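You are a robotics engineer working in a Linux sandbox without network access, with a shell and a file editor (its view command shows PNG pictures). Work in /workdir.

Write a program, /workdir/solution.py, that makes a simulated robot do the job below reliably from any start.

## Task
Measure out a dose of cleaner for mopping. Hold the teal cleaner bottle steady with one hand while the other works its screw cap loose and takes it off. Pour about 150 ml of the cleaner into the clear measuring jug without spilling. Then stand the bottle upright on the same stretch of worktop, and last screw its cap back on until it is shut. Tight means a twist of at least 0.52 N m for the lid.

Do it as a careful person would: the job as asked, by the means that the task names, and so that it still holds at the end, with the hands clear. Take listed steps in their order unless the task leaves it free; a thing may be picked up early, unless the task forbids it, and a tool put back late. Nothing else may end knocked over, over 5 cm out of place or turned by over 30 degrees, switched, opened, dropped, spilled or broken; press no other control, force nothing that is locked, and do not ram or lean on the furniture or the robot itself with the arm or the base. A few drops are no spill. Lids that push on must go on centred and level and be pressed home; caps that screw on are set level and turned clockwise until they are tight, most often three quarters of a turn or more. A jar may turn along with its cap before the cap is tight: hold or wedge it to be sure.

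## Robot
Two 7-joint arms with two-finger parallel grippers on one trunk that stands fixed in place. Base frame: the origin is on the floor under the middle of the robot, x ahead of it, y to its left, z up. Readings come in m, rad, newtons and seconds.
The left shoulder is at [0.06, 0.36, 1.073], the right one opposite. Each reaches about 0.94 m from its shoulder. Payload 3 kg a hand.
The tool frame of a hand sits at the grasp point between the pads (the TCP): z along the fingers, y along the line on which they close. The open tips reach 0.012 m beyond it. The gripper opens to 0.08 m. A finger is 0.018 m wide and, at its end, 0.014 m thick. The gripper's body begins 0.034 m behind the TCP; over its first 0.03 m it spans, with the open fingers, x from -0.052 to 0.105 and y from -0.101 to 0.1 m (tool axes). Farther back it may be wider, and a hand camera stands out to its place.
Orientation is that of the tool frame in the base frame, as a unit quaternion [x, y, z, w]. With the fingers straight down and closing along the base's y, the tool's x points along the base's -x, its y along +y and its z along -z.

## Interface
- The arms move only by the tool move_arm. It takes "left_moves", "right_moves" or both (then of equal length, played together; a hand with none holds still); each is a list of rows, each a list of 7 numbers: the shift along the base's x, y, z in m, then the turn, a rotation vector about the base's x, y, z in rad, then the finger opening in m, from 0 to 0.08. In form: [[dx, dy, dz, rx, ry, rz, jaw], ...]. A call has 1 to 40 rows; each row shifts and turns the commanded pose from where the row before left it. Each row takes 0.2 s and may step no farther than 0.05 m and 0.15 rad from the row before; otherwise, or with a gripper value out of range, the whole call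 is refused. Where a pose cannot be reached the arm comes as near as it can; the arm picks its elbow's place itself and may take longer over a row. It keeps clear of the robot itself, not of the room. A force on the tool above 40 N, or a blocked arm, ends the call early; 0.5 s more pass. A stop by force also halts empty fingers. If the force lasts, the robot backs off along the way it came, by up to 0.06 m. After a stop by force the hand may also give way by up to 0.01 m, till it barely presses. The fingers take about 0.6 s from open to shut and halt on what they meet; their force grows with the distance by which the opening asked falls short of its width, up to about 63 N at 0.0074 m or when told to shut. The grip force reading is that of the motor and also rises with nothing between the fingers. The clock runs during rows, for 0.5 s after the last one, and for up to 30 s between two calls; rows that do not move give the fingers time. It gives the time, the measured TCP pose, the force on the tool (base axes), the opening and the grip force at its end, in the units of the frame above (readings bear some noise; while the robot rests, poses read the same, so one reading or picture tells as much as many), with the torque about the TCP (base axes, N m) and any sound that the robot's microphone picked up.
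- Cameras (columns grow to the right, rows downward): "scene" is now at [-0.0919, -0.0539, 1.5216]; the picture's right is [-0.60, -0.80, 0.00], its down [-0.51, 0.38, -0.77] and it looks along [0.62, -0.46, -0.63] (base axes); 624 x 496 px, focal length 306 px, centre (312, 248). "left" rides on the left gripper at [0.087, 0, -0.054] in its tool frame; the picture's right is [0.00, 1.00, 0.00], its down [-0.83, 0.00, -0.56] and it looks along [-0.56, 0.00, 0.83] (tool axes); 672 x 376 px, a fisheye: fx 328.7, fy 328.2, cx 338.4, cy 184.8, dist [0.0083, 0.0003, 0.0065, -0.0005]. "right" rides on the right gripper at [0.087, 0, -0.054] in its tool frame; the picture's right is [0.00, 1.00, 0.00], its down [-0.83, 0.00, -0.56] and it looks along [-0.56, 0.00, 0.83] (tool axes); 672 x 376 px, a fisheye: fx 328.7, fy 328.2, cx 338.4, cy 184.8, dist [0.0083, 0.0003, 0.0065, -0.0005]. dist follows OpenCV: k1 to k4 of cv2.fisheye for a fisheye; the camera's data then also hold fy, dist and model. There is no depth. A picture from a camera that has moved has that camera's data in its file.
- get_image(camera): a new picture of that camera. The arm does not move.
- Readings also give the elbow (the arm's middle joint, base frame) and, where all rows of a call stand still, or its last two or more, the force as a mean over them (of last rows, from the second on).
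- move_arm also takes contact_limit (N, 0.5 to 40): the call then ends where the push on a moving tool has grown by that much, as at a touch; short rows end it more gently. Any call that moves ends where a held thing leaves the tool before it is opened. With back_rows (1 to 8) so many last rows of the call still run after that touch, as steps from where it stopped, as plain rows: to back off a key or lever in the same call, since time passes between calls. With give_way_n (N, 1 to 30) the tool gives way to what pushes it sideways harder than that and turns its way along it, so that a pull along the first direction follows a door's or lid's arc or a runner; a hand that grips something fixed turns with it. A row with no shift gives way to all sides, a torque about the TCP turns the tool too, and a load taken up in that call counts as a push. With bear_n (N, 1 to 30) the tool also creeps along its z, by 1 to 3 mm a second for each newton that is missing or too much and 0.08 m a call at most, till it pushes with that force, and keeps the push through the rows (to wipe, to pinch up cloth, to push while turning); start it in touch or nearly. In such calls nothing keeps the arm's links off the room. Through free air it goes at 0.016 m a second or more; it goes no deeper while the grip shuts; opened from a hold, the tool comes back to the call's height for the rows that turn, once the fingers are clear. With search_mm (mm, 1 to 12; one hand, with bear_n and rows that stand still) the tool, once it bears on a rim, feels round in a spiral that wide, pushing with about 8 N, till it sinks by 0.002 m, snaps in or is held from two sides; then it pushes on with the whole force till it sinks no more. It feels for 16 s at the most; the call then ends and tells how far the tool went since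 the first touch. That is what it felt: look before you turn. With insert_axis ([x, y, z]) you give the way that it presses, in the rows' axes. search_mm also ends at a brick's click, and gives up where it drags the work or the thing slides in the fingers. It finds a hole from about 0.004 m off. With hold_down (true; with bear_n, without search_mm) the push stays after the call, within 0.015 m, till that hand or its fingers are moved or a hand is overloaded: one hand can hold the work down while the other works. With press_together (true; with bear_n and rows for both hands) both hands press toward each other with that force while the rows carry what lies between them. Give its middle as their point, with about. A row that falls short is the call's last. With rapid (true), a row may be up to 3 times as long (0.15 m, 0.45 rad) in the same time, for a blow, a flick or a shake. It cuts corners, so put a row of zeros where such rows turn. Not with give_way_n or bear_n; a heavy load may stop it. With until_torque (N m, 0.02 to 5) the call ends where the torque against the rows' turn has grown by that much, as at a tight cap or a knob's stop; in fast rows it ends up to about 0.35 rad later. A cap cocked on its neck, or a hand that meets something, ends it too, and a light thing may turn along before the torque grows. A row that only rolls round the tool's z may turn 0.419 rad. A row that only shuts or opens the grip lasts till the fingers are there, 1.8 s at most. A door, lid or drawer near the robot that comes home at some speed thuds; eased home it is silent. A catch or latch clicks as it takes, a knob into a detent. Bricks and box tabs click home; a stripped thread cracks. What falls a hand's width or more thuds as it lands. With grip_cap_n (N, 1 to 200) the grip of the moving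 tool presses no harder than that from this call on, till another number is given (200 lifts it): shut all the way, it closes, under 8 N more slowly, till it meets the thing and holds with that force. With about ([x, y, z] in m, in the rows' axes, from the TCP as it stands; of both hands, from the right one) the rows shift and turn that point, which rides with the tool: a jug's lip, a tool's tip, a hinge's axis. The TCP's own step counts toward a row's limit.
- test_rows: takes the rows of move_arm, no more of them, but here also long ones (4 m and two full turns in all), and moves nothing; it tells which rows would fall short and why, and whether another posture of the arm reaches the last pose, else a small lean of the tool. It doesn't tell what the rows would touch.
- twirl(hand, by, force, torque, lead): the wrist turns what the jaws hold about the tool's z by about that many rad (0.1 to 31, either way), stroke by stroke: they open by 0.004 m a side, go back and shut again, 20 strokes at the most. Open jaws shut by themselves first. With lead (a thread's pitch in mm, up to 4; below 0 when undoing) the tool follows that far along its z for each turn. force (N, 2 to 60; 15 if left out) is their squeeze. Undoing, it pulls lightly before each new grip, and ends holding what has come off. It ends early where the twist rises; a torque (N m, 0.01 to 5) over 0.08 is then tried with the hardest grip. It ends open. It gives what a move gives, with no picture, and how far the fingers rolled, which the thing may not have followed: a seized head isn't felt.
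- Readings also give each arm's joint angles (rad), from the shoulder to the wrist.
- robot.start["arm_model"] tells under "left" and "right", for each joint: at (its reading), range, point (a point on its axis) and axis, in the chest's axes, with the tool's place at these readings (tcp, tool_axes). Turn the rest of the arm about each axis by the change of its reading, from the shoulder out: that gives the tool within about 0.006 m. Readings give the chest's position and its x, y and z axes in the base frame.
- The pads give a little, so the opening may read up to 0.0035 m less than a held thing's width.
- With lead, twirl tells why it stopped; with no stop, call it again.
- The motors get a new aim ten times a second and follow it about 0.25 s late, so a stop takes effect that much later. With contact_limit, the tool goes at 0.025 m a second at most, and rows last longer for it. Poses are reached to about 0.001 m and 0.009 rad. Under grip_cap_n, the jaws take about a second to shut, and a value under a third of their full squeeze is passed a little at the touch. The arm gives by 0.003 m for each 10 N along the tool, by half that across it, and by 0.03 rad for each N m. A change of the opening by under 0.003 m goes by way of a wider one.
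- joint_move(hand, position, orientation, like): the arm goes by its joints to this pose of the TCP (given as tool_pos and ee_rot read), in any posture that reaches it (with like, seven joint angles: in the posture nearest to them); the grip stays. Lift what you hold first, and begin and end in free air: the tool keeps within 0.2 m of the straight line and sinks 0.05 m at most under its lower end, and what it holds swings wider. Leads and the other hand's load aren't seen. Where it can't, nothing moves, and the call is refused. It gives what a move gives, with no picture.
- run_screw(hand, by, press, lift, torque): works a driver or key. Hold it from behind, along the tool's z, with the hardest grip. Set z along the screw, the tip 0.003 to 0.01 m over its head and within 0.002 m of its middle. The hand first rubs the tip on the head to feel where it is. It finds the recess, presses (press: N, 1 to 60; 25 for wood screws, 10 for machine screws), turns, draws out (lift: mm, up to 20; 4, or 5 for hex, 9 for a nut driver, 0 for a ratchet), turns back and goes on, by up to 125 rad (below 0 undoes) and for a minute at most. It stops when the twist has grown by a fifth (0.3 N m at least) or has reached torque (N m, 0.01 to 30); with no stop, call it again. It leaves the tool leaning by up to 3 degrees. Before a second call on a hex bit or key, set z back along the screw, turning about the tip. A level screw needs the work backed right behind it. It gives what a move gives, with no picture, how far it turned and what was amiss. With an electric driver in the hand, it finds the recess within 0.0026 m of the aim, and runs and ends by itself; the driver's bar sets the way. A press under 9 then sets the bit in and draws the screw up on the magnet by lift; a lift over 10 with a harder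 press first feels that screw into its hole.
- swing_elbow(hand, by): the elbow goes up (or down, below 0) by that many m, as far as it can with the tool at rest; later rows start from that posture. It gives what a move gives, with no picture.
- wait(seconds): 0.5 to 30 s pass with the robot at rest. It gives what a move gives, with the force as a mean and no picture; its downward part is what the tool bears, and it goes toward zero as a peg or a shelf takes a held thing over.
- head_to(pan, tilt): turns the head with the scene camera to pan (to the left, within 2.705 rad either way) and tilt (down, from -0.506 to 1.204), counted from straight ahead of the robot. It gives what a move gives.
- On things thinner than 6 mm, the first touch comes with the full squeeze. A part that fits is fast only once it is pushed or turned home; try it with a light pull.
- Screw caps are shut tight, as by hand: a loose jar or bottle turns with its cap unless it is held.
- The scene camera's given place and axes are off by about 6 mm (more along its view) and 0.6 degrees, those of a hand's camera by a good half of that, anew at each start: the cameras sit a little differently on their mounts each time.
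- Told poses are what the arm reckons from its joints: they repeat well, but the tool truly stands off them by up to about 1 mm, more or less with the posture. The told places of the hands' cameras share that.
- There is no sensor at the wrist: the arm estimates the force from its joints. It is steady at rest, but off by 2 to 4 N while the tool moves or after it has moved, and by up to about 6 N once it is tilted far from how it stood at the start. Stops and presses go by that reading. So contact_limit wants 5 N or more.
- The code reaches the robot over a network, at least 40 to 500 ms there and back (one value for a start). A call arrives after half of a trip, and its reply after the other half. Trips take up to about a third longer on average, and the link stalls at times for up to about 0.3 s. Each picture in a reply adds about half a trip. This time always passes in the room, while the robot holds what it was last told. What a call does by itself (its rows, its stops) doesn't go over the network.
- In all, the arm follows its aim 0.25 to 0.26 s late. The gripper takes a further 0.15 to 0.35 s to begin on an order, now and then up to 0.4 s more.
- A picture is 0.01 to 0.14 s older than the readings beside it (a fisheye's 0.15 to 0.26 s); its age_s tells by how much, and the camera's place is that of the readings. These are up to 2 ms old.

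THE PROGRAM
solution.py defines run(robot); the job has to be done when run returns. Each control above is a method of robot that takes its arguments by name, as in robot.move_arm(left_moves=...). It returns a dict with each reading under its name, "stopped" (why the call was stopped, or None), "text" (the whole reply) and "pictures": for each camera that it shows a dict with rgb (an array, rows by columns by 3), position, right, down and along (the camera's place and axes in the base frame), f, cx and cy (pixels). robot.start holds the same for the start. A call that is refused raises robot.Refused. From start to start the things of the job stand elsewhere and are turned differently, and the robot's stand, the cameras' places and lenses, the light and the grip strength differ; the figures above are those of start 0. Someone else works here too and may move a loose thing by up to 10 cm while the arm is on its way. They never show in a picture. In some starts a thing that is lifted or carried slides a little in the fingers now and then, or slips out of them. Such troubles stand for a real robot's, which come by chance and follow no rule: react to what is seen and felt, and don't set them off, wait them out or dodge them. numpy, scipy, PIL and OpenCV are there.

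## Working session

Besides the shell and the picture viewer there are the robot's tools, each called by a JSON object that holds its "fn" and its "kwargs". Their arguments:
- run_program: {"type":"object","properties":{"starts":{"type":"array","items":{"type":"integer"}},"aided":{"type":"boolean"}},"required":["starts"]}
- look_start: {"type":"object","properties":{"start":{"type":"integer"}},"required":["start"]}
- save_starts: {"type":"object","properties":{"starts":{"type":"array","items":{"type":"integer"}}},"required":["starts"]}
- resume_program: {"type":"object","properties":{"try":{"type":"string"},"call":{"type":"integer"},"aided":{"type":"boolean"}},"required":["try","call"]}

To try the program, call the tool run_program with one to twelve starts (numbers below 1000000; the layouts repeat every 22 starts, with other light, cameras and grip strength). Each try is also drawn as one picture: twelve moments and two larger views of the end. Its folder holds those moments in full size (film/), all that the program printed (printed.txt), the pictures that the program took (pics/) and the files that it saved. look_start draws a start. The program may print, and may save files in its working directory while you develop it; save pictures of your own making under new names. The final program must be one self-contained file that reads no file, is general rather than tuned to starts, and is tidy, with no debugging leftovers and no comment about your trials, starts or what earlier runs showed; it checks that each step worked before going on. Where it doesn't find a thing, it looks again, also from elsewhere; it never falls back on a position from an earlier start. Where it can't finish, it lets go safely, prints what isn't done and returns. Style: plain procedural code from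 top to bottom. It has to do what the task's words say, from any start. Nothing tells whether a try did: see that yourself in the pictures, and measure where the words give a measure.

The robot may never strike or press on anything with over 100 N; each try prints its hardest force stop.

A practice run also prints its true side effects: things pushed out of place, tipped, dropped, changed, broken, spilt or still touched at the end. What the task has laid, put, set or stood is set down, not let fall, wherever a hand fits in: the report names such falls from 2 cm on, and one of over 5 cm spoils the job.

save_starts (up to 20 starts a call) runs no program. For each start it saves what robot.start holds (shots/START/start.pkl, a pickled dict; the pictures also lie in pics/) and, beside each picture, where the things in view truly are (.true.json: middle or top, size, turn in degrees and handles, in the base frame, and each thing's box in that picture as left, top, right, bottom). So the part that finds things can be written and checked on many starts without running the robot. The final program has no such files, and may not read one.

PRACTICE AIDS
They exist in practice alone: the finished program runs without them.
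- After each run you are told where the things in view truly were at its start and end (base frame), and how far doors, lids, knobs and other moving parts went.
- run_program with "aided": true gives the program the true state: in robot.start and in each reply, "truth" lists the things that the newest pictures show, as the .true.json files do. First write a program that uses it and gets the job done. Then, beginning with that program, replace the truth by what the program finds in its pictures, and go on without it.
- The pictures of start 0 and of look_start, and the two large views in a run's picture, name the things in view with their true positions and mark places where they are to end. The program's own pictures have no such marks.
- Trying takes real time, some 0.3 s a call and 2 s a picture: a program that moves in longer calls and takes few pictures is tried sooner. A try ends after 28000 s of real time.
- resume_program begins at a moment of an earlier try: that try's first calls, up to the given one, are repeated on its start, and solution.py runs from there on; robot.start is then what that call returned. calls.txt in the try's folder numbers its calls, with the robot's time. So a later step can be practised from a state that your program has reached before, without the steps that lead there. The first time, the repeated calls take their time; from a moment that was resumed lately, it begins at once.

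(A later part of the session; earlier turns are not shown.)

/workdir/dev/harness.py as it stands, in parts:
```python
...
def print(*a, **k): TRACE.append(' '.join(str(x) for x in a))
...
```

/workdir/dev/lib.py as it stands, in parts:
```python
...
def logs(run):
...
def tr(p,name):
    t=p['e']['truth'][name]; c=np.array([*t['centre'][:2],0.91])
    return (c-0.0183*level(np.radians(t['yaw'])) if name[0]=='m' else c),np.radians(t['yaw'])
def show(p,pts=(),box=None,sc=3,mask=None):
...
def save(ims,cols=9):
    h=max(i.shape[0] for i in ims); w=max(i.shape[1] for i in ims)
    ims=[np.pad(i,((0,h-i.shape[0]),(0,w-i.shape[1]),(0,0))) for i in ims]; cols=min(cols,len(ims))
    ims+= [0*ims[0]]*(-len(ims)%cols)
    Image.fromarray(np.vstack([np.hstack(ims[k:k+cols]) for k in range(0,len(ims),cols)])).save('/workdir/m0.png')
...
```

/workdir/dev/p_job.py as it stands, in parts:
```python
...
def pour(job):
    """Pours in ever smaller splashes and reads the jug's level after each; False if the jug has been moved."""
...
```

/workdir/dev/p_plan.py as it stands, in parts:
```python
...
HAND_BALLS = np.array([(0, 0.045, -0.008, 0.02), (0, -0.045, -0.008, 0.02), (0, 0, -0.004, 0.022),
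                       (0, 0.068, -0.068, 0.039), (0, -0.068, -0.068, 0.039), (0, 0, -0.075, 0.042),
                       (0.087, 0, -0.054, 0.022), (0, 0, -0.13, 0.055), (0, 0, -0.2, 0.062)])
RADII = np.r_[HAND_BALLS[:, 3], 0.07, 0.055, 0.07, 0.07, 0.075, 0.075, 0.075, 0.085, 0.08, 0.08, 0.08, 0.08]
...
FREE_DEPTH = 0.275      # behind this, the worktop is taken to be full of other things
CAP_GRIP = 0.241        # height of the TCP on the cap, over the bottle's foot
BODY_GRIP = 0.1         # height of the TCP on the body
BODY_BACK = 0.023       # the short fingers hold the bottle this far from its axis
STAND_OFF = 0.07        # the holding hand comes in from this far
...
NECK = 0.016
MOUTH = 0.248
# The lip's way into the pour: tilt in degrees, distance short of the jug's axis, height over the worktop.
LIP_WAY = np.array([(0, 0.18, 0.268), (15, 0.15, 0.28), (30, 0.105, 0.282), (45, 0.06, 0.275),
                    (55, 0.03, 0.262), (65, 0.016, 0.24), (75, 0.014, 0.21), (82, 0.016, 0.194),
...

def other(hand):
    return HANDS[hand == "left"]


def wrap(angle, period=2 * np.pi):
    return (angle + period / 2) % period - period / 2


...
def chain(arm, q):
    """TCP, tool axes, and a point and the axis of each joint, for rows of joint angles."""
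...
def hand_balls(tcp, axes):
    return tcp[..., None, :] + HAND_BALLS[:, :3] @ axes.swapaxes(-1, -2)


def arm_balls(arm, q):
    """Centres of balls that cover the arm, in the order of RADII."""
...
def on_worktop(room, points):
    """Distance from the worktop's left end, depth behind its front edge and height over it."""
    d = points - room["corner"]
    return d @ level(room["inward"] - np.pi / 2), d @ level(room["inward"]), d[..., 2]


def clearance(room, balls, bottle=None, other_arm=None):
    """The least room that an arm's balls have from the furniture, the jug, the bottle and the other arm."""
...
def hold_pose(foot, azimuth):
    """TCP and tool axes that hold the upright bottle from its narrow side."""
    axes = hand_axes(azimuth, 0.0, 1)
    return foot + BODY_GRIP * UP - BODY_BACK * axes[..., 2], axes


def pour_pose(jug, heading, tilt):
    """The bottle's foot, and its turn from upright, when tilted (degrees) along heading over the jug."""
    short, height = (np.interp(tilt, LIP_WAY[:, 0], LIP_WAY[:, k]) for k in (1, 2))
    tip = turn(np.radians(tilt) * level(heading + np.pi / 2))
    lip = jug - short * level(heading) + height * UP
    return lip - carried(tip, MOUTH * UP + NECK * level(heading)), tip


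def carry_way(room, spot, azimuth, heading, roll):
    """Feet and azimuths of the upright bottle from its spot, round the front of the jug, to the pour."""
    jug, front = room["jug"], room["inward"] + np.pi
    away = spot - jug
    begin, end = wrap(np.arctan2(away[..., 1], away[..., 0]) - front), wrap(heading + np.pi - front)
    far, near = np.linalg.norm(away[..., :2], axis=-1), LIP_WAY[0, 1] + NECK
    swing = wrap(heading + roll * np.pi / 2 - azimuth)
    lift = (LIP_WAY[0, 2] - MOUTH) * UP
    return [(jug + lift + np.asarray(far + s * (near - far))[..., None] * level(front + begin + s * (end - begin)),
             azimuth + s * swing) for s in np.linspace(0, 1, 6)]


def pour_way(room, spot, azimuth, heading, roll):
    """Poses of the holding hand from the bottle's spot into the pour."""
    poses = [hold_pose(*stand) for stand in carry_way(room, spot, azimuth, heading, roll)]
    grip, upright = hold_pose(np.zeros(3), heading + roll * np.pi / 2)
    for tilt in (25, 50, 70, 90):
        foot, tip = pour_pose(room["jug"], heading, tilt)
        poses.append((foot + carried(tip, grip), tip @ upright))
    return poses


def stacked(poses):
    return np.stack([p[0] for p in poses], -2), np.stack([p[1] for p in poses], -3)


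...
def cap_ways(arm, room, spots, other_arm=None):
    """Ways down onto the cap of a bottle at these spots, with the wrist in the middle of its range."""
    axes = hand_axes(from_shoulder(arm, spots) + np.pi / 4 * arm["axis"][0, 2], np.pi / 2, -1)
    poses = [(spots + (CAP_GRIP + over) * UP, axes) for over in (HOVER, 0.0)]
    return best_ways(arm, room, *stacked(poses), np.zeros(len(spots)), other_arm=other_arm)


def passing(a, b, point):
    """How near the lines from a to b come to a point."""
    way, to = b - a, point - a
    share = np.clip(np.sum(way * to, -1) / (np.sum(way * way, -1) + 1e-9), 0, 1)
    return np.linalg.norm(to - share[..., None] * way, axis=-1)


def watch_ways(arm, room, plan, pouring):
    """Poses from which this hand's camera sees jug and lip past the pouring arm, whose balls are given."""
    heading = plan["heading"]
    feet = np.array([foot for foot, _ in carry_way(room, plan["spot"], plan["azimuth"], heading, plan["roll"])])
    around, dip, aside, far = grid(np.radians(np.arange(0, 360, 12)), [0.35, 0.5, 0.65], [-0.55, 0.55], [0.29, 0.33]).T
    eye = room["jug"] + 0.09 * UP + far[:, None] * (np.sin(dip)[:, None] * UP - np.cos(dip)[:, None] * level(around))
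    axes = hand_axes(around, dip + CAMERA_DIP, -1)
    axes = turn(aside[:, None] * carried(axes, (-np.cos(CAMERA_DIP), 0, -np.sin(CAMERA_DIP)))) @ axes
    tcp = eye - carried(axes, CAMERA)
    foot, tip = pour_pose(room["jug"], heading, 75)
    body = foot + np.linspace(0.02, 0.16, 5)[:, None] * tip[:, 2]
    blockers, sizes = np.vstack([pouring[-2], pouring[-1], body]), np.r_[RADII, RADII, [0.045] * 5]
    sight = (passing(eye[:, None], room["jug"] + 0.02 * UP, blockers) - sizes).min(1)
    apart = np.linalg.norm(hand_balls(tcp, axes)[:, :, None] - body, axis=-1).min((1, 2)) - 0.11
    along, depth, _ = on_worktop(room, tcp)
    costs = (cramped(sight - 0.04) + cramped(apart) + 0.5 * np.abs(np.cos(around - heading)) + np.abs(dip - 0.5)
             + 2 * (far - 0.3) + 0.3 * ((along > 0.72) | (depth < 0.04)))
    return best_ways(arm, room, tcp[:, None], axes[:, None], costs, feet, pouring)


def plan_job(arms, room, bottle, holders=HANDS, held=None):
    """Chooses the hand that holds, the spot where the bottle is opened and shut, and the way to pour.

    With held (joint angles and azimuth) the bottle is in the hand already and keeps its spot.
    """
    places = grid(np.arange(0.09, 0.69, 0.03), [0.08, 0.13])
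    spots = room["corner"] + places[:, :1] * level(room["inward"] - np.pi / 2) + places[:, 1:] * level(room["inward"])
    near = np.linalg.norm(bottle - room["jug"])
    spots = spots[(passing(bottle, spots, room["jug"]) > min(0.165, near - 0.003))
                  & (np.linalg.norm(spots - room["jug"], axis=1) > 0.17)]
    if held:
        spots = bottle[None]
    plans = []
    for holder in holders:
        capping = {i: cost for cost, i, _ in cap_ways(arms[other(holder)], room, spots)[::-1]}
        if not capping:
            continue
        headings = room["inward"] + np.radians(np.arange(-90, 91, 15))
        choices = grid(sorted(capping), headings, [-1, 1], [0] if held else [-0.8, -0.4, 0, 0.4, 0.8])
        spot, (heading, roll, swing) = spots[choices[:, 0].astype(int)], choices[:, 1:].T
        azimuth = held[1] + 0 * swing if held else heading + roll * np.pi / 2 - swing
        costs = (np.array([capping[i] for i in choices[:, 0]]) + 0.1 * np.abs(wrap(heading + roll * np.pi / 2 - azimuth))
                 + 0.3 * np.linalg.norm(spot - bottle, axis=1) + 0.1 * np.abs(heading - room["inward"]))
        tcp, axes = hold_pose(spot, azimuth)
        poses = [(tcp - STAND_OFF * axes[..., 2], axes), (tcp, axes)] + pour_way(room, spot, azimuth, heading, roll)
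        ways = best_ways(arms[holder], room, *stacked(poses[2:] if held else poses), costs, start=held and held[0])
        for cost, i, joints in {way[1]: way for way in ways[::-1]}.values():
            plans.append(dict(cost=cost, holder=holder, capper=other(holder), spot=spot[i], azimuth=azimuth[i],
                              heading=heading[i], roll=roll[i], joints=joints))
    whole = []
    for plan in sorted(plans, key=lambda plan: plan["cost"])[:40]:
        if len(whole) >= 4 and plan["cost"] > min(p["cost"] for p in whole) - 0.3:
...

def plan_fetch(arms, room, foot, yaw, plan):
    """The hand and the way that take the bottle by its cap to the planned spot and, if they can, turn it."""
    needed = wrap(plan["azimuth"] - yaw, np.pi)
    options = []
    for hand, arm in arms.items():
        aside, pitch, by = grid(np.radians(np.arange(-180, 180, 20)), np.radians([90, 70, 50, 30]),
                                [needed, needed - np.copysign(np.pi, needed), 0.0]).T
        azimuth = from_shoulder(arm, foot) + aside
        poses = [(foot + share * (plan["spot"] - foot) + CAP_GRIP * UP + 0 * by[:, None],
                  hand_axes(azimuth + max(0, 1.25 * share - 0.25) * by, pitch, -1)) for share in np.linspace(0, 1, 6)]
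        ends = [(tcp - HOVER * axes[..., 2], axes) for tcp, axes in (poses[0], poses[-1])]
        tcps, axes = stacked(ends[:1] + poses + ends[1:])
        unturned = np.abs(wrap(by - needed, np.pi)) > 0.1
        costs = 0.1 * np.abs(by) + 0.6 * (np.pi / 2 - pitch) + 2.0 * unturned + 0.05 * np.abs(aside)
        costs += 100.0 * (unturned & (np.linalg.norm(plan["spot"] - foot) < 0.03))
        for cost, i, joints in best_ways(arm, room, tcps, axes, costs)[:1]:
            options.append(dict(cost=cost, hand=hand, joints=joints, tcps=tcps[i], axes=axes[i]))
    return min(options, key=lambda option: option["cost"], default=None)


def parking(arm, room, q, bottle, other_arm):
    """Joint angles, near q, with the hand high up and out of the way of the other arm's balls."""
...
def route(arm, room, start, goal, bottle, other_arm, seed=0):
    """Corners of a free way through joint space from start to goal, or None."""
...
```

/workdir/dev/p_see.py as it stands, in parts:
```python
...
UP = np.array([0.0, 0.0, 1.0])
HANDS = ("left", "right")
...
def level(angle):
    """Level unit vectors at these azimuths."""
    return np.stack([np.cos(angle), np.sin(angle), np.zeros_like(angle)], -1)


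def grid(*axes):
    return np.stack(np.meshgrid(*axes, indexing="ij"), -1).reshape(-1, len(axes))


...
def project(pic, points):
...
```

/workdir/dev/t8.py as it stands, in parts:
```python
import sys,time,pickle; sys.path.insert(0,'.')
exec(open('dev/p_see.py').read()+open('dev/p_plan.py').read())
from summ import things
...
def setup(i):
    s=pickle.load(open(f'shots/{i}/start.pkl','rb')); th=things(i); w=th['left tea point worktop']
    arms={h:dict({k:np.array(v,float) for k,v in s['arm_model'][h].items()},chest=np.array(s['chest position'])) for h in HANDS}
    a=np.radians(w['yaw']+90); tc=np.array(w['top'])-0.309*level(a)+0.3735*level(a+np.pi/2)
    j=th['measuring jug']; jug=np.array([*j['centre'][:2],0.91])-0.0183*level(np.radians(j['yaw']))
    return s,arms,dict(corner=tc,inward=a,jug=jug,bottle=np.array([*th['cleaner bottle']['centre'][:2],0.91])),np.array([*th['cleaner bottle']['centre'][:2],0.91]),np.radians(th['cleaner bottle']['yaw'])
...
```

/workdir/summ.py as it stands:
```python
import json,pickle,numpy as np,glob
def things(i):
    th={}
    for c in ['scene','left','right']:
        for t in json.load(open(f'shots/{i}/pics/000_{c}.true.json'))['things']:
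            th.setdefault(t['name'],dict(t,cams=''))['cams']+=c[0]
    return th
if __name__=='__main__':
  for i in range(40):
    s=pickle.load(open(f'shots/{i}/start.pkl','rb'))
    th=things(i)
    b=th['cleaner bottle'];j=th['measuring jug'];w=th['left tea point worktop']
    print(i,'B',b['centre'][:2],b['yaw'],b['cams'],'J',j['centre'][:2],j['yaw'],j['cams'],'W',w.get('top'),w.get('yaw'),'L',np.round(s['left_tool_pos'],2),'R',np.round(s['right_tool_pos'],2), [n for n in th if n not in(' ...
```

```bash
cd /workdir && python3 - <<'EOF'
s=open('dev/p_plan.py').read()
def rep(a,b):
    global s
    assert a in s, a
    s=s.replace(a,b)
rep("BODY_GRIP = 0.1         #","BODY_GRIP = 0.11        #")
rep("BODY_BACK = 0.023  ","BODY_BACK = 0.018  ")
rep("MOUTH = 0.248\n","MOUTH = 0.248\nLIFT = 0.02             # the open bottle is carried this high\n")
rep("[(0, 0.18, 0.268),","[(0, 0.18, MOUTH + LIFT),")
rep(s[s.index("def carry_way"):s.index("def pour_way")],'''def carry_way(room, spot, azimuth, heading, roll, count=5):
    """Feet and azimuths of the upright bottle, in a line from over its spot to where the pour begins."""
    begin, end = spot + LIFT * UP, pour_pose(room["jug"], heading, 0)[0]
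    swing = wrap(heading + roll * np.pi / 2 - azimuth)
    return [(begin + share * (end - begin), azimuth + share * swing) for share in np.linspace(0, 1, count)]


''')
rep('''    feet = np.array([foot for foot, _ in carry_way(room, plan["spot"], plan["azimuth"], heading, plan["roll"])])
''','''    feet = np.array([foot for foot, _ in carry_way(room, plan["spot"], 0.0, heading, plan["roll"], 16)])
''')
rep('''    foot, tip = pour_pose(room["jug"], heading, 75)
    body = foot + np.linspace(0.02, 0.16, 5)[:, None] * tip[:, 2]
    blockers, sizes = np.vstack([pouring[-2], pouring[-1], body]), np.r_[RADII, RADII, [0.045] * 5]
''','''    leaning = [pour_pose(room["jug"], heading, tilt) for tilt in (15, 30, 45, 60, 75)]
    body = np.vstack([foot + np.linspace(0.02, 0.22, 6)[:, None] * tip[:, 2] for foot, tip in leaning])
    blockers, sizes = np.vstack([pouring[-2], pouring[-1], body[-6:-1]]), np.r_[RADII, RADII, [0.045] * 5]
''')
rep('''    apart = np.linalg.norm(hand_balls(tcp, axes)[:, :, None] - body, axis=-1).min((1, 2)) - 0.11
''','''    swept = np.vstack([body, *[feet + height * UP for height in (0.1, 0.16, 0.22)]])
    apart = (np.linalg.norm(hand_balls(tcp, axes)[:, :, None] - swept, axis=-1).min(2) - HAND_BALLS[:, 3]).min(1) - 0.065
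''')
rep('''    places = grid(np.arange(0.09, 0.69, 0.03), [0.08, 0.13])
''','''    places = grid(np.arange(0.09, 0.69, 0.03), [0.08, 0.12, 0.16])
''')
rep('''        headings = room["inward"] + np.radians(np.arange(-90, 91, 15))
''','''        headings = room["inward"] + np.radians(np.arange(-150, 151, 10))
''')
rep('''        costs = (np.array([capping[i] for i in choices[:, 0]]) + 0.1 * np.abs(wrap(heading + roll * np.pi / 2 - azimuth))
                 + 0.3 * np.linalg.norm(spot - bottle, axis=1) + 0.1 * np.abs(heading - room["inward"]))
''','''        end = pour_pose(room["jug"], heading, 0)[0]
        along, depth, _ = on_worktop(room, end)
        room_by_jug = passing(spot, end, room["jug"]) - np.minimum(np.linalg.norm(spot - room["jug"], axis=1) - 0.005, 0.165)
        costs = (np.array([capping[i] for i in choices[:, 0]]) + 0.1 * np.abs(wrap(heading + roll * np.pi / 2 - azimuth))
                 + 0.3 * np.linalg.norm(spot - bottle, axis=1) + 2.0 * np.linalg.norm(end - spot, axis=1)
                 + 2.0 * ((depth < 0.045) | (along > 0.72)) + 100.0 * ((depth > FREE_DEPTH - 0.06) | (room_by_jug < 0)))
''')
open('dev/p_plan.py','w').write(s)
EOF
cat > dev/t9.py <<'EOF'
exec(open('dev/t8.py').read().split("if __name__")[0])
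for i in range(int(sys.argv[1]),int(sys.argv[2])):
    s,arms,room,b,yaw=setup(i); t=time.time()
    P=plan_job(arms,room,b)
    if not P: print(i,'none'); continue
    p=P[0]; t1=time.time()-t; f=plan_fetch(arms,room,b,yaw,p)
    w=chain(arms[p['capper']],p['watch'][None]); end=pour_pose(room['jug'],p['heading'],0)[0]
    o='%d %s%+d %.2f jug(%.2f,%.2f) spot(%.2f,%.2f) end(%.2f,%.2f) a%d h%d watch %s'%(i,p['holder'],p['roll'],p['cost'],*on_worktop(room,room['jug'])[:2],*on_worktop(room,p['spot'])[:2],*on_worktop(room,end)[:2],np.degrees(p['azimuth']-room['inward']),np.degrees(p['heading']-room['inward']),np.array(on_worktop(room,w[0][0])))
    if f:
        h=f['hand']; q={k:np.array(s[k+'_joint angles']) for k in HANDS}; fb=arm_balls(arms[h],f['joints'])
        g=clearance(room,arm_balls(arms[other(h)],q[other(h)]),None,fb); pk=parking(arms[other(h)],room,q[other(h)],b,fb)
        r=route(arms[h],room,q[h],f['joints'][0],b,arm_balls(arms[other(h)],pk))
        o+=' fetch %s %.2f pitch %d g %.2f route %s'%(h,f['cost'],np.degrees(np.arcsin(-f['axes'][0][2,2].clip(-1,1))),g,None if r is None else '%.1f'%np.linalg.norm(np.diff(r,axis=0),axis=1).sum())
    print(o,'%.1fs %.1fs'%(t1,time.time()-t),flush=True)
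EOF
(OMP_NUM_THREADS=1 python3 dev/t9.py 0 11 > /tmp/a.txt & OMP_NUM_THREADS=1 python3 dev/t9.py 11 22 > /tmp/b.txt; wait); cat /tmp/a.txt /tmp/b.txt
```

```text
0 none
1 none
2 none
3 none
4 none
5 none
6 none
7 none
8 none
9 none
10 none
11 none
12 none
13 none
14 none
15 none
16 none
17 none
18 none
19 none
20 none
21 none
```

```bash
cd /workdir && cat > /tmp/d.py <<'EOF'
exec(open('dev/t8.py').read().split("if __name__")[0])
s,arms,room,b,yaw=setup(0)
ob,ow,oc=best_ways,watch_ways,cap_ways
def best_ways(arm,room,tcps,axes,costs,*a,**k):
    r=ob(arm,room,tcps,axes,costs,*a,**k); print(tcps.shape,(costs<100).sum(),len(r),[round(x[0],2) for x in r[:3]]); return r
P=plan_job(arms,room,b)
EOF
python3 /tmp/d.py | head -20
```

```text
(25, 2, 3) 25 98 [np.float64(0.0), np.float64(0.0), np.float64(0.0)]
(7750, 11, 3) 2630 0 []
(25, 2, 3) 25 0 []
```

```bash
cd /workdir && cat > /tmp/d.py <<'EOF'
src=open('dev/t8.py').read().split("if __name__")[0].replace("exec(open('dev/p_see.py').read()+open('dev/p_plan.py').read())","exec(open('dev/p_see.py').read()+open('dev/p_plan.py').read().replace('        joints = np.concatenate([joints, q','        print(k,len(q),(error<0.003).sum(),(cost<100).sum(),keep.sum())\\n        joints = np.concatenate([joints, q').replace('    if not len(index):\\n        return []\\n    if start','    print(\"rough\",(rough<100).sum())\\n    if not len(index):\\n        return []\\n    if start'))")
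exec(src)
s,arms,room,b,yaw=setup(0); print(room,on_worktop(room,room['jug']),on_worktop(room,b))
P=plan_job(arms,room,b)
EOF
python3 /tmp/d.py | head -30; diff dev/p_plan.py dev/p_plan_v2.py
```

```text
{'corner': array([ 0.69, -0.06,  0.91]), 'inward': np.float64(-0.7853981633974483), 'jug': array([ 0.49, -0.53,  0.91]), 'bottle': array([ 0.56, -0.27,  0.91])} (np.float64(0.47664166587683515), np.float64(0.18943050798794267), array(0.)) (np.float64(0.2433923522616752), np.float64(0.05302734521046979), array(0.))
rough 25
0 100 98 99 98
1 98 98 98 98
rough 0
rough 0
15,16c15,16
< BODY_GRIP = 0.11        # height of the TCP on the body
< BODY_BACK = 0.018       # the short fingers hold the bottle this far from its axis
---
> BODY_GRIP = 0.1         # height of the TCP on the body
> BODY_BACK = 0.023       # the short fingers hold the bottle this far from its axis
21d20
< LIFT = 0.02             # the open bottle is carried this high
23c22
< LIP_WAY = np.array([(0, 0.18, MOUTH + LIFT), (15, 0.15, 0.28), (30, 0.105, 0.282), (45, 0.06, 0.275),
---
> LIP_WAY = np.array([(0, 0.18, 0.268), (15, 0.15, 0.28), (30, 0.105, 0.282), (45, 0.06, 0.275),
185,187c184,189
< def carry_way(room, spot, azimuth, heading, roll, count=5):
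<     """Feet and azimuths of the upright bottle, in a line from over its spot to where the pour begins."""
<     begin, end = spot + LIFT * UP, pour_pose(room["jug"], heading, 0)[0]
---
> def carry_way(room, spot, azimuth, heading, roll):
>     """Feet and azimuths of the upright bottle from its spot, round the front of the jug, to the pour."""
>     jug, front = room["jug"], room["inward"] + np.pi
>     away = spot - jug
>     begin, end = wrap(np.arctan2(away[..., 1], away[..., 0]) - front), wrap(heading + np.pi - front)
>     far, near = np.linalg.norm(away[..., :2], axis=-1), LIP_WAY[0, 1] + NECK
189c191,193
<     return [(begin + share * (end - begin), azimuth + share * swing) for share in np.linspace(0, 1, count)]
---
>     lift = (LIP_WAY[0, 2] - MOUTH) * UP
>     return [(jug + lift + np.asarray(far + s * (near - far))[..., None] * level(front + begin + s * (end - begin)),
>              azimuth + s * swing) for s in np.linspace(0, 1, 6)]
229c233
<     feet = np.array([foot for foot, _ in carry_way(room, plan["spot"], 0.0, heading, plan["roll"], 16)])
---
>     feet = np.array([foot for foot, _ in carry_way(room, plan["spot"], plan["azimuth"], heading, plan["roll"])])
235,237c239,241
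<     leaning = [pour_pose(room["jug"], heading, tilt) for tilt in (15, 30, 45, 60, 75)]
<     body = np.vstack([foot + np.linspace(0.02, 0.22, 6)[:, None] * tip[:, 2] for foot, tip in leaning])
<     blockers, sizes = np.vstack([pouring[-2], pouring[-1], body[-6:-1]]), np.r_[RADII, RADII, [0.045] * 5]
---
>     foot, tip = pour_pose(room["jug"], heading, 75)
>     body = foot + np.linspace(0.02, 0.16, 5)[:, None] * tip[:, 2]
>     blockers, sizes = np.vstack([pouring[-2], pouring[-1], body]), np.r_[RADII, RADII, [0.045] * 5]
239,240c243
<     swept = np.vstack([body, *[feet + height * UP for height in (0.1, 0.16, 0.22)]])
<     apart = (np.linalg.norm(hand_balls(tcp, axes)[:, :, None] - swept, axis=-1).min(2) - HAND_BALLS[:, 3]).min(1) - 0.065
---
>     apart = np.linalg.norm(hand_balls(tcp, axes)[:, :, None] - body, axis=-1).min((1, 2)) - 0.11
252c255
<     places = grid(np.arange(0.09, 0.69, 0.03), [0.08, 0.12, 0.16])
---
>     places = grid(np.arange(0.09, 0.69, 0.03), [0.08, 0.13])
264c267
<         headings = room["inward"] + np.radians(np.arange(-150, 151, 10))
---
>         headings = room["inward"] + np.radians(np.arange(-90, 91, 15))
268,270d270
<         end = pour_pose(room["jug"], heading, 0)[0]
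<         along, depth, _ = on_worktop(room, end)
<         room_by_jug = passing(spot, end, room["jug"]) - np.minimum(np.linalg.norm(spot - room["jug"], axis=1) - 0.005, 0.165)
272,273c272
<                  + 0.3 * np.linalg.norm(spot - bottle, axis=1) + 2.0 * np.linalg.norm(end - spot, axis=1)
<                  + 2.0 * ((depth < 0.045) | (along > 0.72)) + 100.0 * ((depth > FREE_DEPTH - 0.06) | (room_by_jug < 0)))
---
>                  + 0.3 * np.linalg.norm(spot - bottle, axis=1) + 0.1 * np.abs(heading - room["inward"]))
```

```bash
cd /workdir && cat > /tmp/d.py <<'EOF'
exec(open('dev/t8.py').read().split("if __name__")[0])
s,arms,room,b,yaw=setup(0)
np.set_printoptions(precision=3)
for BODY_GRIP,BODY_BACK in ((0.1,0.023),(0.11,0.018),(0.1,0.018),(0.105,0.018)):
    h=room['inward']-1.2; sp=room['jug']-0.2*level(h)
    t,a=stacked(pour_way(room,sp,h+np.pi/2,h,1.0)); print(clearance(room,hand_balls(t,a)))
    print([round(float(clearance(room,np.repeat(hand_balls(t,a)[-1:,k:k+1],9,1)*1.0)[0]+0.062-HAND_BALLS[k,3]),3) for k in range(9)])
EOF
python3 /tmp/d.py
```

```text
[0.013 0.013 0.012 0.011 0.01  0.016 0.008 0.017 0.037]
[0.042, 0.1, 0.062, 0.042, 0.111, 0.061, 0.037, 0.076, 0.118]
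[ 0.011  0.01   0.009  0.008  0.007  0.01  -0.002  0.006  0.031]
[0.032, 0.095, 0.054, 0.031, 0.106, 0.052, 0.037, 0.067, 0.108]
[0.011 0.01  0.009 0.008 0.007 0.013 0.005 0.014 0.037]
[0.041, 0.1, 0.061, 0.04, 0.11, 0.059, 0.037, 0.073, 0.114]
[0.011 0.01  0.009 0.008 0.007 0.012 0.002 0.01  0.035]
[0.036, 0.097, 0.058, 0.035, 0.108, 0.055, 0.037, 0.07, 0.111]
```

```bash
cd /workdir && python3 - <<'EOF'
s=open('dev/p_plan.py').read()
a=s[s.index("LIP_WAY = np"):s.index("\n\n\ndef other")]
s=s.replace(a,'''LIP_WAY = np.array([(0, 0.19, MOUTH + LIFT), (15, 0.155, 0.278), (30, 0.115, 0.284), (45, 0.075, 0.28),
                    (55, 0.042, 0.268), (65, 0.018, 0.246), (75, 0.014, 0.213), (82, 0.016, 0.195),
                    (92, 0.018, 0.187)])''')
open('dev/p_plan.py','w').write(s)
EOF
cat > /tmp/d.py <<'EOF'
exec(open('dev/t8.py').read().split("if __name__")[0])
s,arms,room,b,yaw=setup(0)
np.set_printoptions(precision=3)
h=room['inward']-1.2
for tl in range(0,91,5):
    grip,up=hold_pose(np.zeros(3),h+np.pi/2); f,tip=pour_pose(room['jug'],h,tl)
    print(tl,'%.3f'%clearance(room,hand_balls(f+tip@grip,tip@up)),'low %.3f'%(f[2]-0.91-0.03*np.sin(np.radians(tl))),end='; ')
EOF
python3 /tmp/d.py; (OMP_NUM_THREADS=1 python3 dev/t9.py 0 11 > /tmp/a.txt & OMP_NUM_THREADS=1 python3 dev/t9.py 11 22 > /tmp/b.txt; wait); echo; cat /tmp/a.txt /tmp/b.txt
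```

```text
0 0.016 low 0.020; 5 0.016 low 0.023; 10 0.017 low 0.028; 15 0.018 low 0.035; 20 0.017 low 0.042; 25 0.017 low 0.051; 30 0.016 low 0.062; 35 0.016 low 0.071; 40 0.015 low 0.082; 45 0.014 low 0.095; 50 0.010 low 0.104; 55 0.005 low 0.114; 60 0.004 low 0.121; 65 0.002 low 0.129; 70 0.007 low 0.132; 75 0.012 low 0.135; 80 0.019 low 0.143; 85 0.026 low 0.157; 90 0.031 low 0.175; 
0 left+1 1.30 jug(0.48,0.19) spot(0.27,0.08) end(0.32,0.06) a40 h-49 watch [0.61 0.08 0.23] fetch right 0.09 pitch 90 g -0.04 route 1.0 7.3s 7.7s
1 none
2 right+1 2.04 jug(0.56,0.17) spot(0.30,0.16) end(0.36,0.20) a-10 h-100 watch [ 0.59 -0.01  0.27] fetch left 0.17 pitch 90 g 0.07 route 0.9 4.0s 4.4s
3 left+1 1.18 jug(0.59,0.24) spot(0.48,0.08) end(0.46,0.09) a50 h-40 watch [0.72 0.11 0.27] fetch left 0.33 pitch 70 g -0.03 route 1.0 1.5s 2.8s
4 none
5 left+1 1.21 jug(0.56,0.21) spot(0.45,0.08) end(0.41,0.08) a40 h-50 watch [0.68 0.09 0.23] fetch left 0.13 pitch 90 g 0.02 route 0.5 2.4s 3.9s
6 none
7 right+1 1.96 jug(0.58,0.10) spot(0.36,0.08) end(0.37,0.06) a-35 h-80 watch [0.48 0.25 0.27] fetch left 0.07 pitch 90 g 0.07 route 0.5 4.2s 4.6s
8 left+1 1.57 jug(0.61,0.11) spot(0.39,0.08) end(0.41,0.07) a10 h-80 watch [ 0.67 -0.05  0.23] fetch left 0.03 pitch 90 g -0.05 route 0.5 6.5s 7.3s
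9 right+1 1.97 jug(0.57,0.10) spot(0.36,0.08) end(0.36,0.07) a-35 h-80 watch [0.47 0.26 0.27] fetch left 0.06 pitch 90 g 0.01 route 0.5 7.3s 8.1s
10 none
11 left+1 1.49 jug(0.64,0.12) spot(0.39,0.08) end(0.43,0.08) a32 h-80 watch [ 0.69 -0.05  0.23] fetch left 0.05 pitch 90 g -0.10 route 1.0 5.4s 5.8s
12 left+1 1.16 jug(0.52,0.17) spot(0.33,0.08) end(0.34,0.07) a30 h-59 watch [0.67 0.04 0.25] fetch right 0.22 pitch 70 g -0.01 route 1.1 2.2s 2.5s
13 none
14 left+1 1.58 jug(0.62,0.08) spot(0.42,0.08) end(0.41,0.08) a0 h-90 watch [ 0.67 -0.1   0.27] fetch left 0.14 pitch 90 g -0.08 route 0.8 4.2s 4.6s
15 left+1 1.20 jug(0.72,0.20) spot(0.51,0.08) end(0.54,0.10) a52 h-59 watch [0.81 0.05 0.23] fetch left 0.03 pitch 90 g 0.02 route 0.5 6.7s 7.2s
16 none
17 left+1 1.41 jug(0.68,0.31) spot(0.48,0.12) end(0.50,0.21) a52 h-59 watch [0.83 0.18 0.25] fetch left 0.36 pitch 70 g 0.03 route 1.2 3.3s 3.7s
18 left+1 1.28 jug(0.63,0.21) spot(0.45,0.08) end(0.45,0.11) a30 h-59 watch [0.72 0.07 0.23] fetch left 0.04 pitch 90 g -0.04 route 0.7 2.7s 3.0s
19 none
20 left+1 1.15 jug(0.56,0.27) spot(0.42,0.08) end(0.42,0.11) a50 h-40 watch [0.7  0.12 0.25] fetch left 0.02 pitch 90 g -0.10 route 0.6 3.1s 3.8s
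21 none
```

```bash
cd /workdir && cat > /tmp/d.py <<'EOF'
exec(open('/workdir/dev/lib.py').read())
ims=[]
for run in ('020_start14','019_start7','020_start16'):
    L=logs(run); p=[p for p in L.values() if p['e']['who'].startswith('prepare') and p['e']['cam']!='scene'][0]
    q=[x for x in L.values() if 'measuring jug' in x['e']['truth']][0]
    j,yaw=tr(q,'measuring jug'); print(q['e']['truth']['measuring jug'])
    pts=[j+r*level(yaw)+np.arange(0,0.1451,0.005)[:,None]*UP for r in (0.108,)]+[j+np.arange(0.06,0.11,0.004)[:,None]*level(yaw)+h*UP for h in (0.145,0.125)]
    c=project(p,j+0.07*UP).astype(int); box=(max(c[0]-150,0),max(c[1]-130,0),min(c[0]+150,672),min(c[1]+130,376))
    ims.append(show(p,pts,box,2)[::-1,::-1])
save(ims,3)
EOF
python3 /tmp/d.py
```

```text
{'name': 'measuring jug', 'centre': [0.603, -0.157, 0.982], 'size': [0.173, 0.12, 0.145], 'yaw': 99.0, 'tilt': 0, 'foot_top_z': [0.91, 1.055], 'handles': [[0.591, -0.077, 0.99]]}
{'name': 'measuring jug', 'centre': [0.624, -0.063, 0.982], 'size': [0.173, 0.12, 0.145], 'yaw': 102.0, 'tilt': 0, 'foot_top_z': [0.91, 1.055], 'handles': [[0.606, 0.016, 0.99]]}
{'name': 'measuring jug', 'centre': [0.885, -0.166, 0.982], 'size': [0.173, 0.12, 0.145], 'yaw': -154.0, 'tilt': 0, 'foot_top_z': [0.91, 1.055], 'handles': [[0.813, -0.201, 0.99]]}
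```

View /workdir/m0.png

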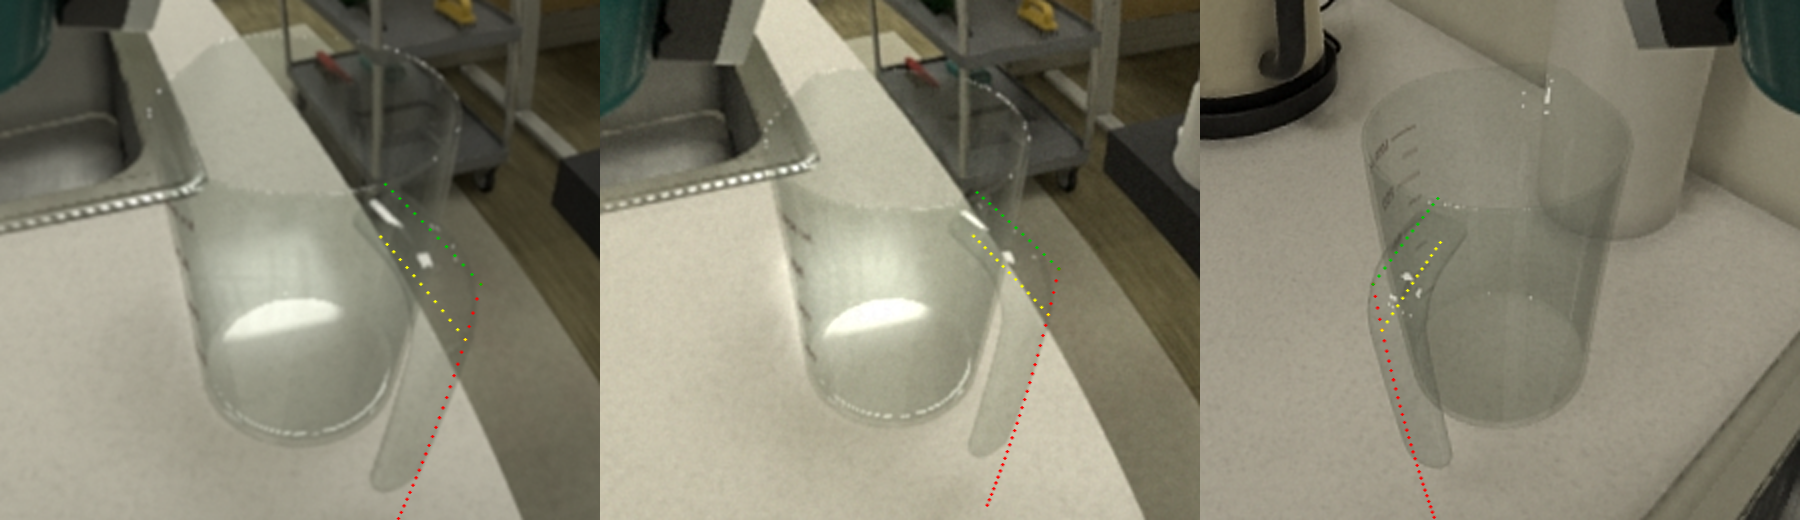

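```bash
cd /workdir && python3 - <<'EOF'
s=open('dev/p_plan.py').read()
a=s[s.index("LIP_WAY = np"):s.index("\n\n\ndef other")]
s=s.replace(a,'''LIP_WAY = np.array([(0, 0.19, MOUTH + LIFT), (15, 0.155, 0.278), (30, 0.115, 0.284), (45, 0.077, 0.281),
                    (55, 0.048, 0.271), (65, 0.025, 0.25), (75, 0.015, 0.218), (82, 0.016, 0.198),
                    (92, 0.018, 0.187)])''')
s=s.replace("BODY_GRIP = 0.11        #","BODY_GRIP = 0.105       #")
a=s[s.index("def plan_job"):s.index("def plan_fetch")]
s=s.replace(a,'''def least_costs(ways):
    """For each index among these ranked ways, its least cost and its joint angles."""
    return {index: (cost, q) for cost, index, q in ways[::-1]}


def holding_plans(arms, room, holder, spots, held):
    """For each heading from which this hand can pour, its best ways to get there from one of the spots."""
    headings, rolls = grid(room["inward"] + np.radians(np.arange(-150, 151, 10)), [-1, 1]).T
    ends = pour_pose(room["jug"], headings, 0)[0]
    along, depth, _ = on_worktop(room, ends)
    exposed = 2.0 * ((depth < 0.045) | (along > 0.72)) + 100.0 * (depth > FREE_DEPTH - 0.06)
    tipping = pour_way(room, ends, headings, headings, rolls)[-5:]
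    pouring = least_costs(best_ways(arms[holder], room, *stacked(tipping), exposed))
    capping = least_costs(cap_ways(arms[other(holder)], room, spots))
    if not pouring or not capping:
        return []
    choices = grid(sorted(capping), sorted(pouring), [0] if held else [-0.8, -0.4, 0, 0.4, 0.8])
    place, way = choices[:, :2].astype(int).T
    spot, end, heading, roll = spots[place], ends[way], headings[way], rolls[way]
    azimuth = np.full(len(spot), held[1]) if held else heading + roll * np.pi / 2 - choices[:, 2]
    by_jug = passing(spot, end, room["jug"]) - np.minimum(np.linalg.norm(spot - room["jug"], axis=1) - 0.005, 0.165)
    costs = (np.array([capping[i][0] + pouring[k][0] for i, k in zip(place, way)]) + 100.0 * (by_jug < 0)
             + 0.1 * np.abs(wrap(heading + roll * np.pi / 2 - azimuth))
             + 0.3 * np.linalg.norm(spot - room["bottle"], axis=1) + 2.0 * np.linalg.norm(end - spot, axis=1))
    tcp, axes = hold_pose(spot, azimuth)
    poses = [(tcp - STAND_OFF * axes[..., 2], axes), (tcp, axes)] + pour_way(room, spot, azimuth, heading, roll)
    ways = least_costs(best_ways(arms[holder], room, *stacked(poses[2:] if held else poses), costs, start=held and held[0]))
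    ranked = sorted(ways, key=lambda i: ways[i][0])
    return [dict(cost=ways[i][0], joints=ways[i][1], holder=holder, capper=other(holder), spot=spot[i],
                 azimuth=azimuth[i], heading=heading[i], roll=roll[i])
            for k in pouring for i in [i for i in ranked if way[i] == k][:4]]


def plan_job(arms, room, holders=HANDS, held=None):
    """Ranks plans: the hand that holds, the spot where the bottle is opened and shut, and the way to pour.

    With held (joint angles and azimuth) the bottle is in the hand already and keeps its spot.
    """
    bottle, jug = room["bottle"], room["jug"]
    places = grid(np.arange(0.09, 0.69, 0.03), [0.08, 0.12, 0.16])
    spots = room["corner"] + places[:, :1] * level(room["inward"] - np.pi / 2) + places[:, 1:] * level(room["inward"])
    spots = spots[(passing(bottle, spots, jug) > min(0.165, np.linalg.norm(bottle - jug) - 0.003))
                  & (np.linalg.norm(spots - jug, axis=1) > 0.18)]
    plans = [plan for holder in holders for plan in holding_plans(arms, room, holder, bottle[None] if held else spots, held)]
    whole = []
    for plan in sorted(plans, key=lambda plan: plan["cost"]):
        if len(whole) >= 4 and plan["cost"] > min(p["cost"] for p in whole) - 0.3:
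            break
        arm, balls = arms[plan["capper"]], arm_balls(arms[plan["holder"]], plan["joints"])
        capping = cap_ways(arm, room, plan["spot"][None], balls[:2])
        watching = capping and watch_ways(arm, room, plan, balls)
        if watching:
            cost = plan["cost"] + 0.5 * capping[0][0] + 0.5 * watching[0][0]
            whole.append(dict(plan, cost=cost, over_cap=capping[0][2][0], watch=watching[0][2][0]))
    return sorted(whole, key=lambda plan: plan["cost"])


''')
open('dev/p_plan.py','w').write(s)
EOF
sed -i 's/plan_job(arms,room,b)/plan_job(arms,room)/' dev/t9.py
cat > /tmp/d.py <<'EOF'
exec(open('dev/t8.py').read().split("if __name__")[0])
s,arms,room,b,yaw=setup(0)
h=room['inward']-1.2
for tl in range(0,91,5):
    grip,up=hold_pose(np.zeros(3),h+np.pi/2); f,tip=pour_pose(room['jug'],h,tl)
    print(tl,'%.3f'%clearance(room,hand_balls(f+tip@grip,tip@up)),end='; ')
EOF
python3 /tmp/d.py; (OMP_NUM_THREADS=1 python3 dev/t9.py 0 11 > /tmp/a.txt & OMP_NUM_THREADS=1 python3 dev/t9.py 11 22 > /tmp/b.txt; wait); echo; cat /tmp/a.txt /tmp/b.txt
```

```text
0 0.016; 5 0.016; 10 0.018; 15 0.019; 20 0.019; 25 0.019; 30 0.019; 35 0.019; 40 0.019; 45 0.018; 50 0.016; 55 0.013; 60 0.013; 65 0.011; 70 0.014; 75 0.017; 80 0.024; 85 0.030; 90 0.035; 
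0 left+1 1.53 jug(0.48,0.19) spot(0.27,0.08) end(0.32,0.06) a40 h-49 watch [0.61 0.08 0.23] fetch right 0.09 pitch 90 g -0.04 route 1.0 4.8s 5.5s
1 right+1 4.19 jug(0.64,0.07) spot(0.42,0.08) end(0.44,0.03) a-12 h-80 watch [0.55 0.22 0.27] fetch left 0.13 pitch 90 g -0.02 route 0.4 6.9s 9.4s
2 right+1 2.23 jug(0.56,0.17) spot(0.30,0.16) end(0.36,0.20) a-10 h-100 watch [ 0.59 -0.01  0.27] fetch left 0.17 pitch 90 g 0.07 route 0.9 3.7s 4.4s
3 left+1 1.40 jug(0.59,0.24) spot(0.48,0.08) end(0.46,0.09) a50 h-40 watch [0.72 0.11 0.27] fetch left 0.33 pitch 70 g -0.03 route 1.0 2.5s 4.9s
4 left+1 1.92 jug(0.65,0.14) spot(0.48,0.08) end(0.45,0.10) a10 h-80 watch [0.76 0.01 0.23] fetch left 0.18 pitch 90 g 0.01 route 1.2 4.7s 5.4s
5 left+1 1.55 jug(0.56,0.21) spot(0.42,0.08) end(0.39,0.11) a30 h-59 watch [0.7  0.11 0.23] fetch left 0.11 pitch 90 g 0.04 route 0.5 3.3s 6.1s
6 right-1 4.43 jug(0.53,0.19) spot(0.30,0.08) end(0.57,-0.01) a-34 h10 watch [0.37 0.26 0.27] fetch left 0.06 pitch 90 g 0.00 route 0.7 5.7s 6.4s
7 right+1 2.29 jug(0.58,0.10) spot(0.36,0.08) end(0.37,0.06) a-12 h-80 watch [0.48 0.25 0.27] fetch left 0.03 pitch 90 g 0.07 route 0.5 4.4s 5.2s
8 left+1 1.77 jug(0.61,0.11) spot(0.42,0.08) end(0.41,0.11) a0 h-90 watch [ 0.7  -0.04  0.23] fetch left 0.05 pitch 90 g -0.08 route 0.5 5.6s 6.3s
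9 right+1 2.31 jug(0.57,0.10) spot(0.36,0.08) end(0.36,0.07) a-12 h-80 watch [0.47 0.26 0.27] fetch left 0.02 pitch 90 g 0.01 route 0.5 3.9s 4.7s
10 right-1 4.42 jug(0.54,0.16) spot(0.27,0.08) end(0.58,-0.04) a-34 h10 watch [0.38 0.23 0.27] fetch left 0.34 pitch 70 g 0.13 route 1.2 3.5s 3.8s
11 left+1 1.74 jug(0.64,0.12) spot(0.42,0.08) end(0.43,0.08) a10 h-80 watch [ 0.69 -0.05  0.23] fetch left 0.01 pitch 90 g -0.10 route 1.0 8.5s 9.1s
12 left+1 1.43 jug(0.52,0.17) spot(0.30,0.08) end(0.34,0.07) a30 h-59 watch [0.67 0.04 0.25] fetch right 0.22 pitch 70 g -0.01 route 1.1 4.4s 5.0s
13 left+1 1.80 jug(0.59,0.15) spot(0.42,0.08) end(0.38,0.11) a10 h-80 watch [0.71 0.06 0.25] fetch left 0.00 pitch 90 g -0.01 route 0.6 4.7s 5.3s
14 left+1 1.80 jug(0.62,0.08) spot(0.39,0.08) end(0.41,0.08) a0 h-90 watch [ 0.67 -0.1   0.27] fetch left 0.14 pitch 90 g -0.05 route 0.8 6.4s 7.2s
15 left+1 1.49 jug(0.72,0.20) spot(0.54,0.08) end(0.54,0.10) a30 h-59 watch [0.81 0.05 0.23] fetch right 0.07 pitch 90 g 0.07 route 1.0 6.1s 7.0s
16 none
17 left+1 1.61 jug(0.68,0.31) spot(0.54,0.16) end(0.50,0.21) a30 h-59 watch [0.83 0.18 0.25] fetch left 0.43 pitch 70 g -0.04 route 1.7 2.8s 3.2s
18 left+1 1.49 jug(0.63,0.21) spot(0.45,0.08) end(0.45,0.11) a30 h-59 watch [0.72 0.07 0.23] fetch left 0.04 pitch 90 g -0.04 route 0.7 2.5s 3.1s
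19 right-1 4.25 jug(0.53,0.19) spot(0.36,0.08) end(0.56,-0.02) a-34 h10 watch [0.38 0.29 0.27] fetch left 0.09 pitch 90 g 0.03 route 0.6 3.4s 4.1s
20 left+1 1.36 jug(0.56,0.27) spot(0.42,0.08) end(0.42,0.11) a50 h-40 watch [0.7  0.12 0.25] fetch left 0.02 pitch 90 g -0.10 route 0.6 2.6s 3.3s
21 left+1 1.91 jug(0.63,0.07) spot(0.42,0.08) end(0.43,0.07) a0 h-90 watch [ 0.72 -0.08  0.23] fetch left 0.02 pitch 90 g -0.01 route 1.0 5.9s 6.5s
```

```bash
cd /workdir && python3 - <<'EOF'
s=open('dev/p_plan.py').read()
def rep(a,b):
    global s
    assert a in s, a
    s=s.replace(a,b)
rep(s[s.index("def carry_way"):s.index("def pour_way")],'''def carry_way(room, spot, azimuth, heading, roll, count=6):
    """Feet and azimuths of the upright bottle from over its spot to where the pour begins, well clear of the jug."""
    centre = room["jug"] + LIFT * UP
    begin, end = spot - room["jug"], pour_pose(room["jug"], heading, 0)[0] - centre
    least = np.minimum(np.linalg.norm(begin, axis=-1, keepdims=True), 0.195)
    swing = wrap(heading + roll * np.pi / 2 - azimuth)
    line = [(begin + share * (end - begin), azimuth + share * swing) for share in np.linspace(0, 1, count)]
    return [(centre + foot * np.maximum(least / np.linalg.norm(foot, axis=-1, keepdims=True), 1), turned)
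            for foot, turned in line]


''')
rep('''    tipping = pour_way(room, ends, headings, headings, rolls)[-5:]
''','''    tipping = pour_way(room, ends - LIFT * UP, headings, headings, rolls)[-5:]
''')
rep('''    by_jug = passing(spot, end, room["jug"]) - np.minimum(np.linalg.norm(spot - room["jug"], axis=1) - 0.005, 0.165)
''','')
rep('''for i, k in zip(place, way)]) + 100.0 * (by_jug < 0)
             + 0.1''','''for i, k in zip(place, way)])
             + 100.0 * (passing(spot, end, room["jug"]) < 0.1) + 0.1''')
open('dev/p_plan.py','w').write(s)
EOF
cat > dev/t13.py <<'EOF'
exec(open('dev/t8.py').read().split("if __name__")[0])
for i in map(int,sys.argv[1:]):
    s,arms,room,b,yaw=setup(i); print(i,'jug',np.array(on_worktop(room,room['jug'])),'shoulders',[np.array(on_worktop(room,a['chest']+a['point'][1])) for a in arms.values()],'inward %d'%np.degrees(room['inward']))
    places = grid(np.arange(0.09, 0.69, 0.03), [0.08, 0.12, 0.16]); jug=room['jug']
    spots = room["corner"] + places[:, :1] * level(room["inward"] - np.pi / 2) + places[:, 1:] * level(room["inward"])
    spots = spots[(passing(b, spots, jug) > min(0.165, np.linalg.norm(b - jug) - 0.003)) & (np.linalg.norm(spots - jug, axis=1) > 0.18)]
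    for h in HANDS:
        P=holding_plans(arms,room,h,spots,None); seen=set(); o=[]
        for plan in sorted(P,key=lambda p:p['cost']):
            k=plan['heading'],plan['roll']
            if k in seen: continue
            seen.add(k)
            arm, balls = arms[plan["capper"]], arm_balls(arms[plan["holder"]], plan["joints"])
            c = cap_ways(arm, room, plan["spot"][None], balls[:2]); w=watch_ways(arm, room, plan, balls)
            o.append('h%d%s %.1f/%s/%s'%(np.degrees(plan['heading']-room['inward']),'+-'[int(plan['roll']<0)],plan['cost'],'%.1f'%c[0][0] if c else '-','%.1f'%w[0][0] if w else '-'))
        print('  ',h,len(cap_ways(arms[other(h)],room,spots)),'  '.join(o[:12]))
EOF
(OMP_NUM_THREADS=1 python3 dev/t13.py 1 6 10 > /tmp/a.txt & OMP_NUM_THREADS=1 python3 dev/t13.py 16 19 2 > /tmp/b.txt; wait); cat /tmp/a.txt /tmp/b.txt
```

```text
1 jug [0.64 0.07 0.  ] shoulders [array([ 0.19, -0.47,  0.16]), array([ 0.91, -0.47,  0.16])] inward 0
   left 4 h-100+ 4.0/0.8/0.4  h-130+ 4.3/0.5/0.5  h-70+ 4.3/0.8/0.5  h-50+ 4.6/0.8/0.5  h-80+ 4.9/0.8/0.5  h-59+ 5.5/0.8/0.4  h20- 7.3/0.4/0.3
   right 156 h-90+ 1.1/0.7/-  h-110+ 1.1/0.4/-  h-100+ 1.1/0.5/-  h-119+ 1.2/0.3/-  h-130+ 1.2/0.2/-  h-80+ 3.2/0.7/1.4
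6 jug [0.53 0.19 0.  ] shoulders [array([ 0.09, -0.52,  0.16]), array([ 0.81, -0.52,  0.16])] inward 0
   left 4 h-50+ 3.4/2.2/0.2  h-59+ 3.4/2.2/0.1  h-70+ 3.4/2.2/0.1  h-80+ 3.5/2.2/0.1  h-90+ 4.5/2.2/0.1  h-40+ 5.4/2.3/0.2  h59- 5.5/2.2/2.8  h-29+ 5.5/2.2/0.2  h-20+ 6.4/2.2/0.2  h29- 7.9/2.2/0.8
   right 101 h-90+ 1.2/0.6/-  h-80+ 1.3/0.7/-  h50- 1.7/0.2/1.8  h59- 1.7/0.3/1.8  h-70+ 3.3/0.8/-  h10- 3.6/0.3/1.5  h0- 3.6/0.2/-  h20- 3.6/0.2/1.6  h29- 3.6/0.2/1.7  h40- 3.7/0.2/1.7
10 jug [0.54 0.16 0.  ] shoulders [array([ 0.09, -0.52,  0.16]), array([ 0.81, -0.52,  0.16])] inward 0
   left 0 
   right 98 h-90+ 1.2/0.6/-  h-100+ 1.3/0.5/-  h-80+ 1.3/0.5/-  h-70+ 3.2/0.8/-  h0- 3.7/0.2/-  h10- 3.7/0.3/2.2  h20- 3.7/0.2/2.2  h29- 3.8/0.2/2.3  h50- 3.8/0.2/2.5  h40- 3.8/0.3/2.4
16 jug [0.65 0.37 0.  ] shoulders [array([ 0.14, -0.47,  0.16]), array([ 0.86, -0.47,  0.16])] inward 0
   left 84 
   right 180 h10- 1.4/0.2/-  h20- 3.4/0.2/-  h29- 3.5/0.2/-  h-40+ 3.6/0.2/-  h40- 3.6/0.2/-
19 jug [0.53 0.19 0.  ] shoulders [array([ 0.14, -0.47,  0.16]), array([ 0.86, -0.47,  0.16])] inward 0
   left 0 
   right 112 h-80+ 1.1/0.7/-  h-90+ 1.1/0.6/-  h50- 1.7/0.2/1.4  h59- 1.7/0.3/1.4  h-70+ 1.8/0.6/-  h-59+ 4.7/0.8/2.3
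2 jug [0.56 0.17 0.  ] shoulders [array([ 0.19, -0.47,  0.16]), array([ 0.91, -0.47,  0.16])] inward 0
   left 0 
   right 124 h-80+ 1.1/0.7/-  h-90+ 1.1/0.6/-  h-100+ 1.2/0.4/-  h-70+ 1.6/0.5/2.2  h-59+ 4.1/0.8/1.5
```

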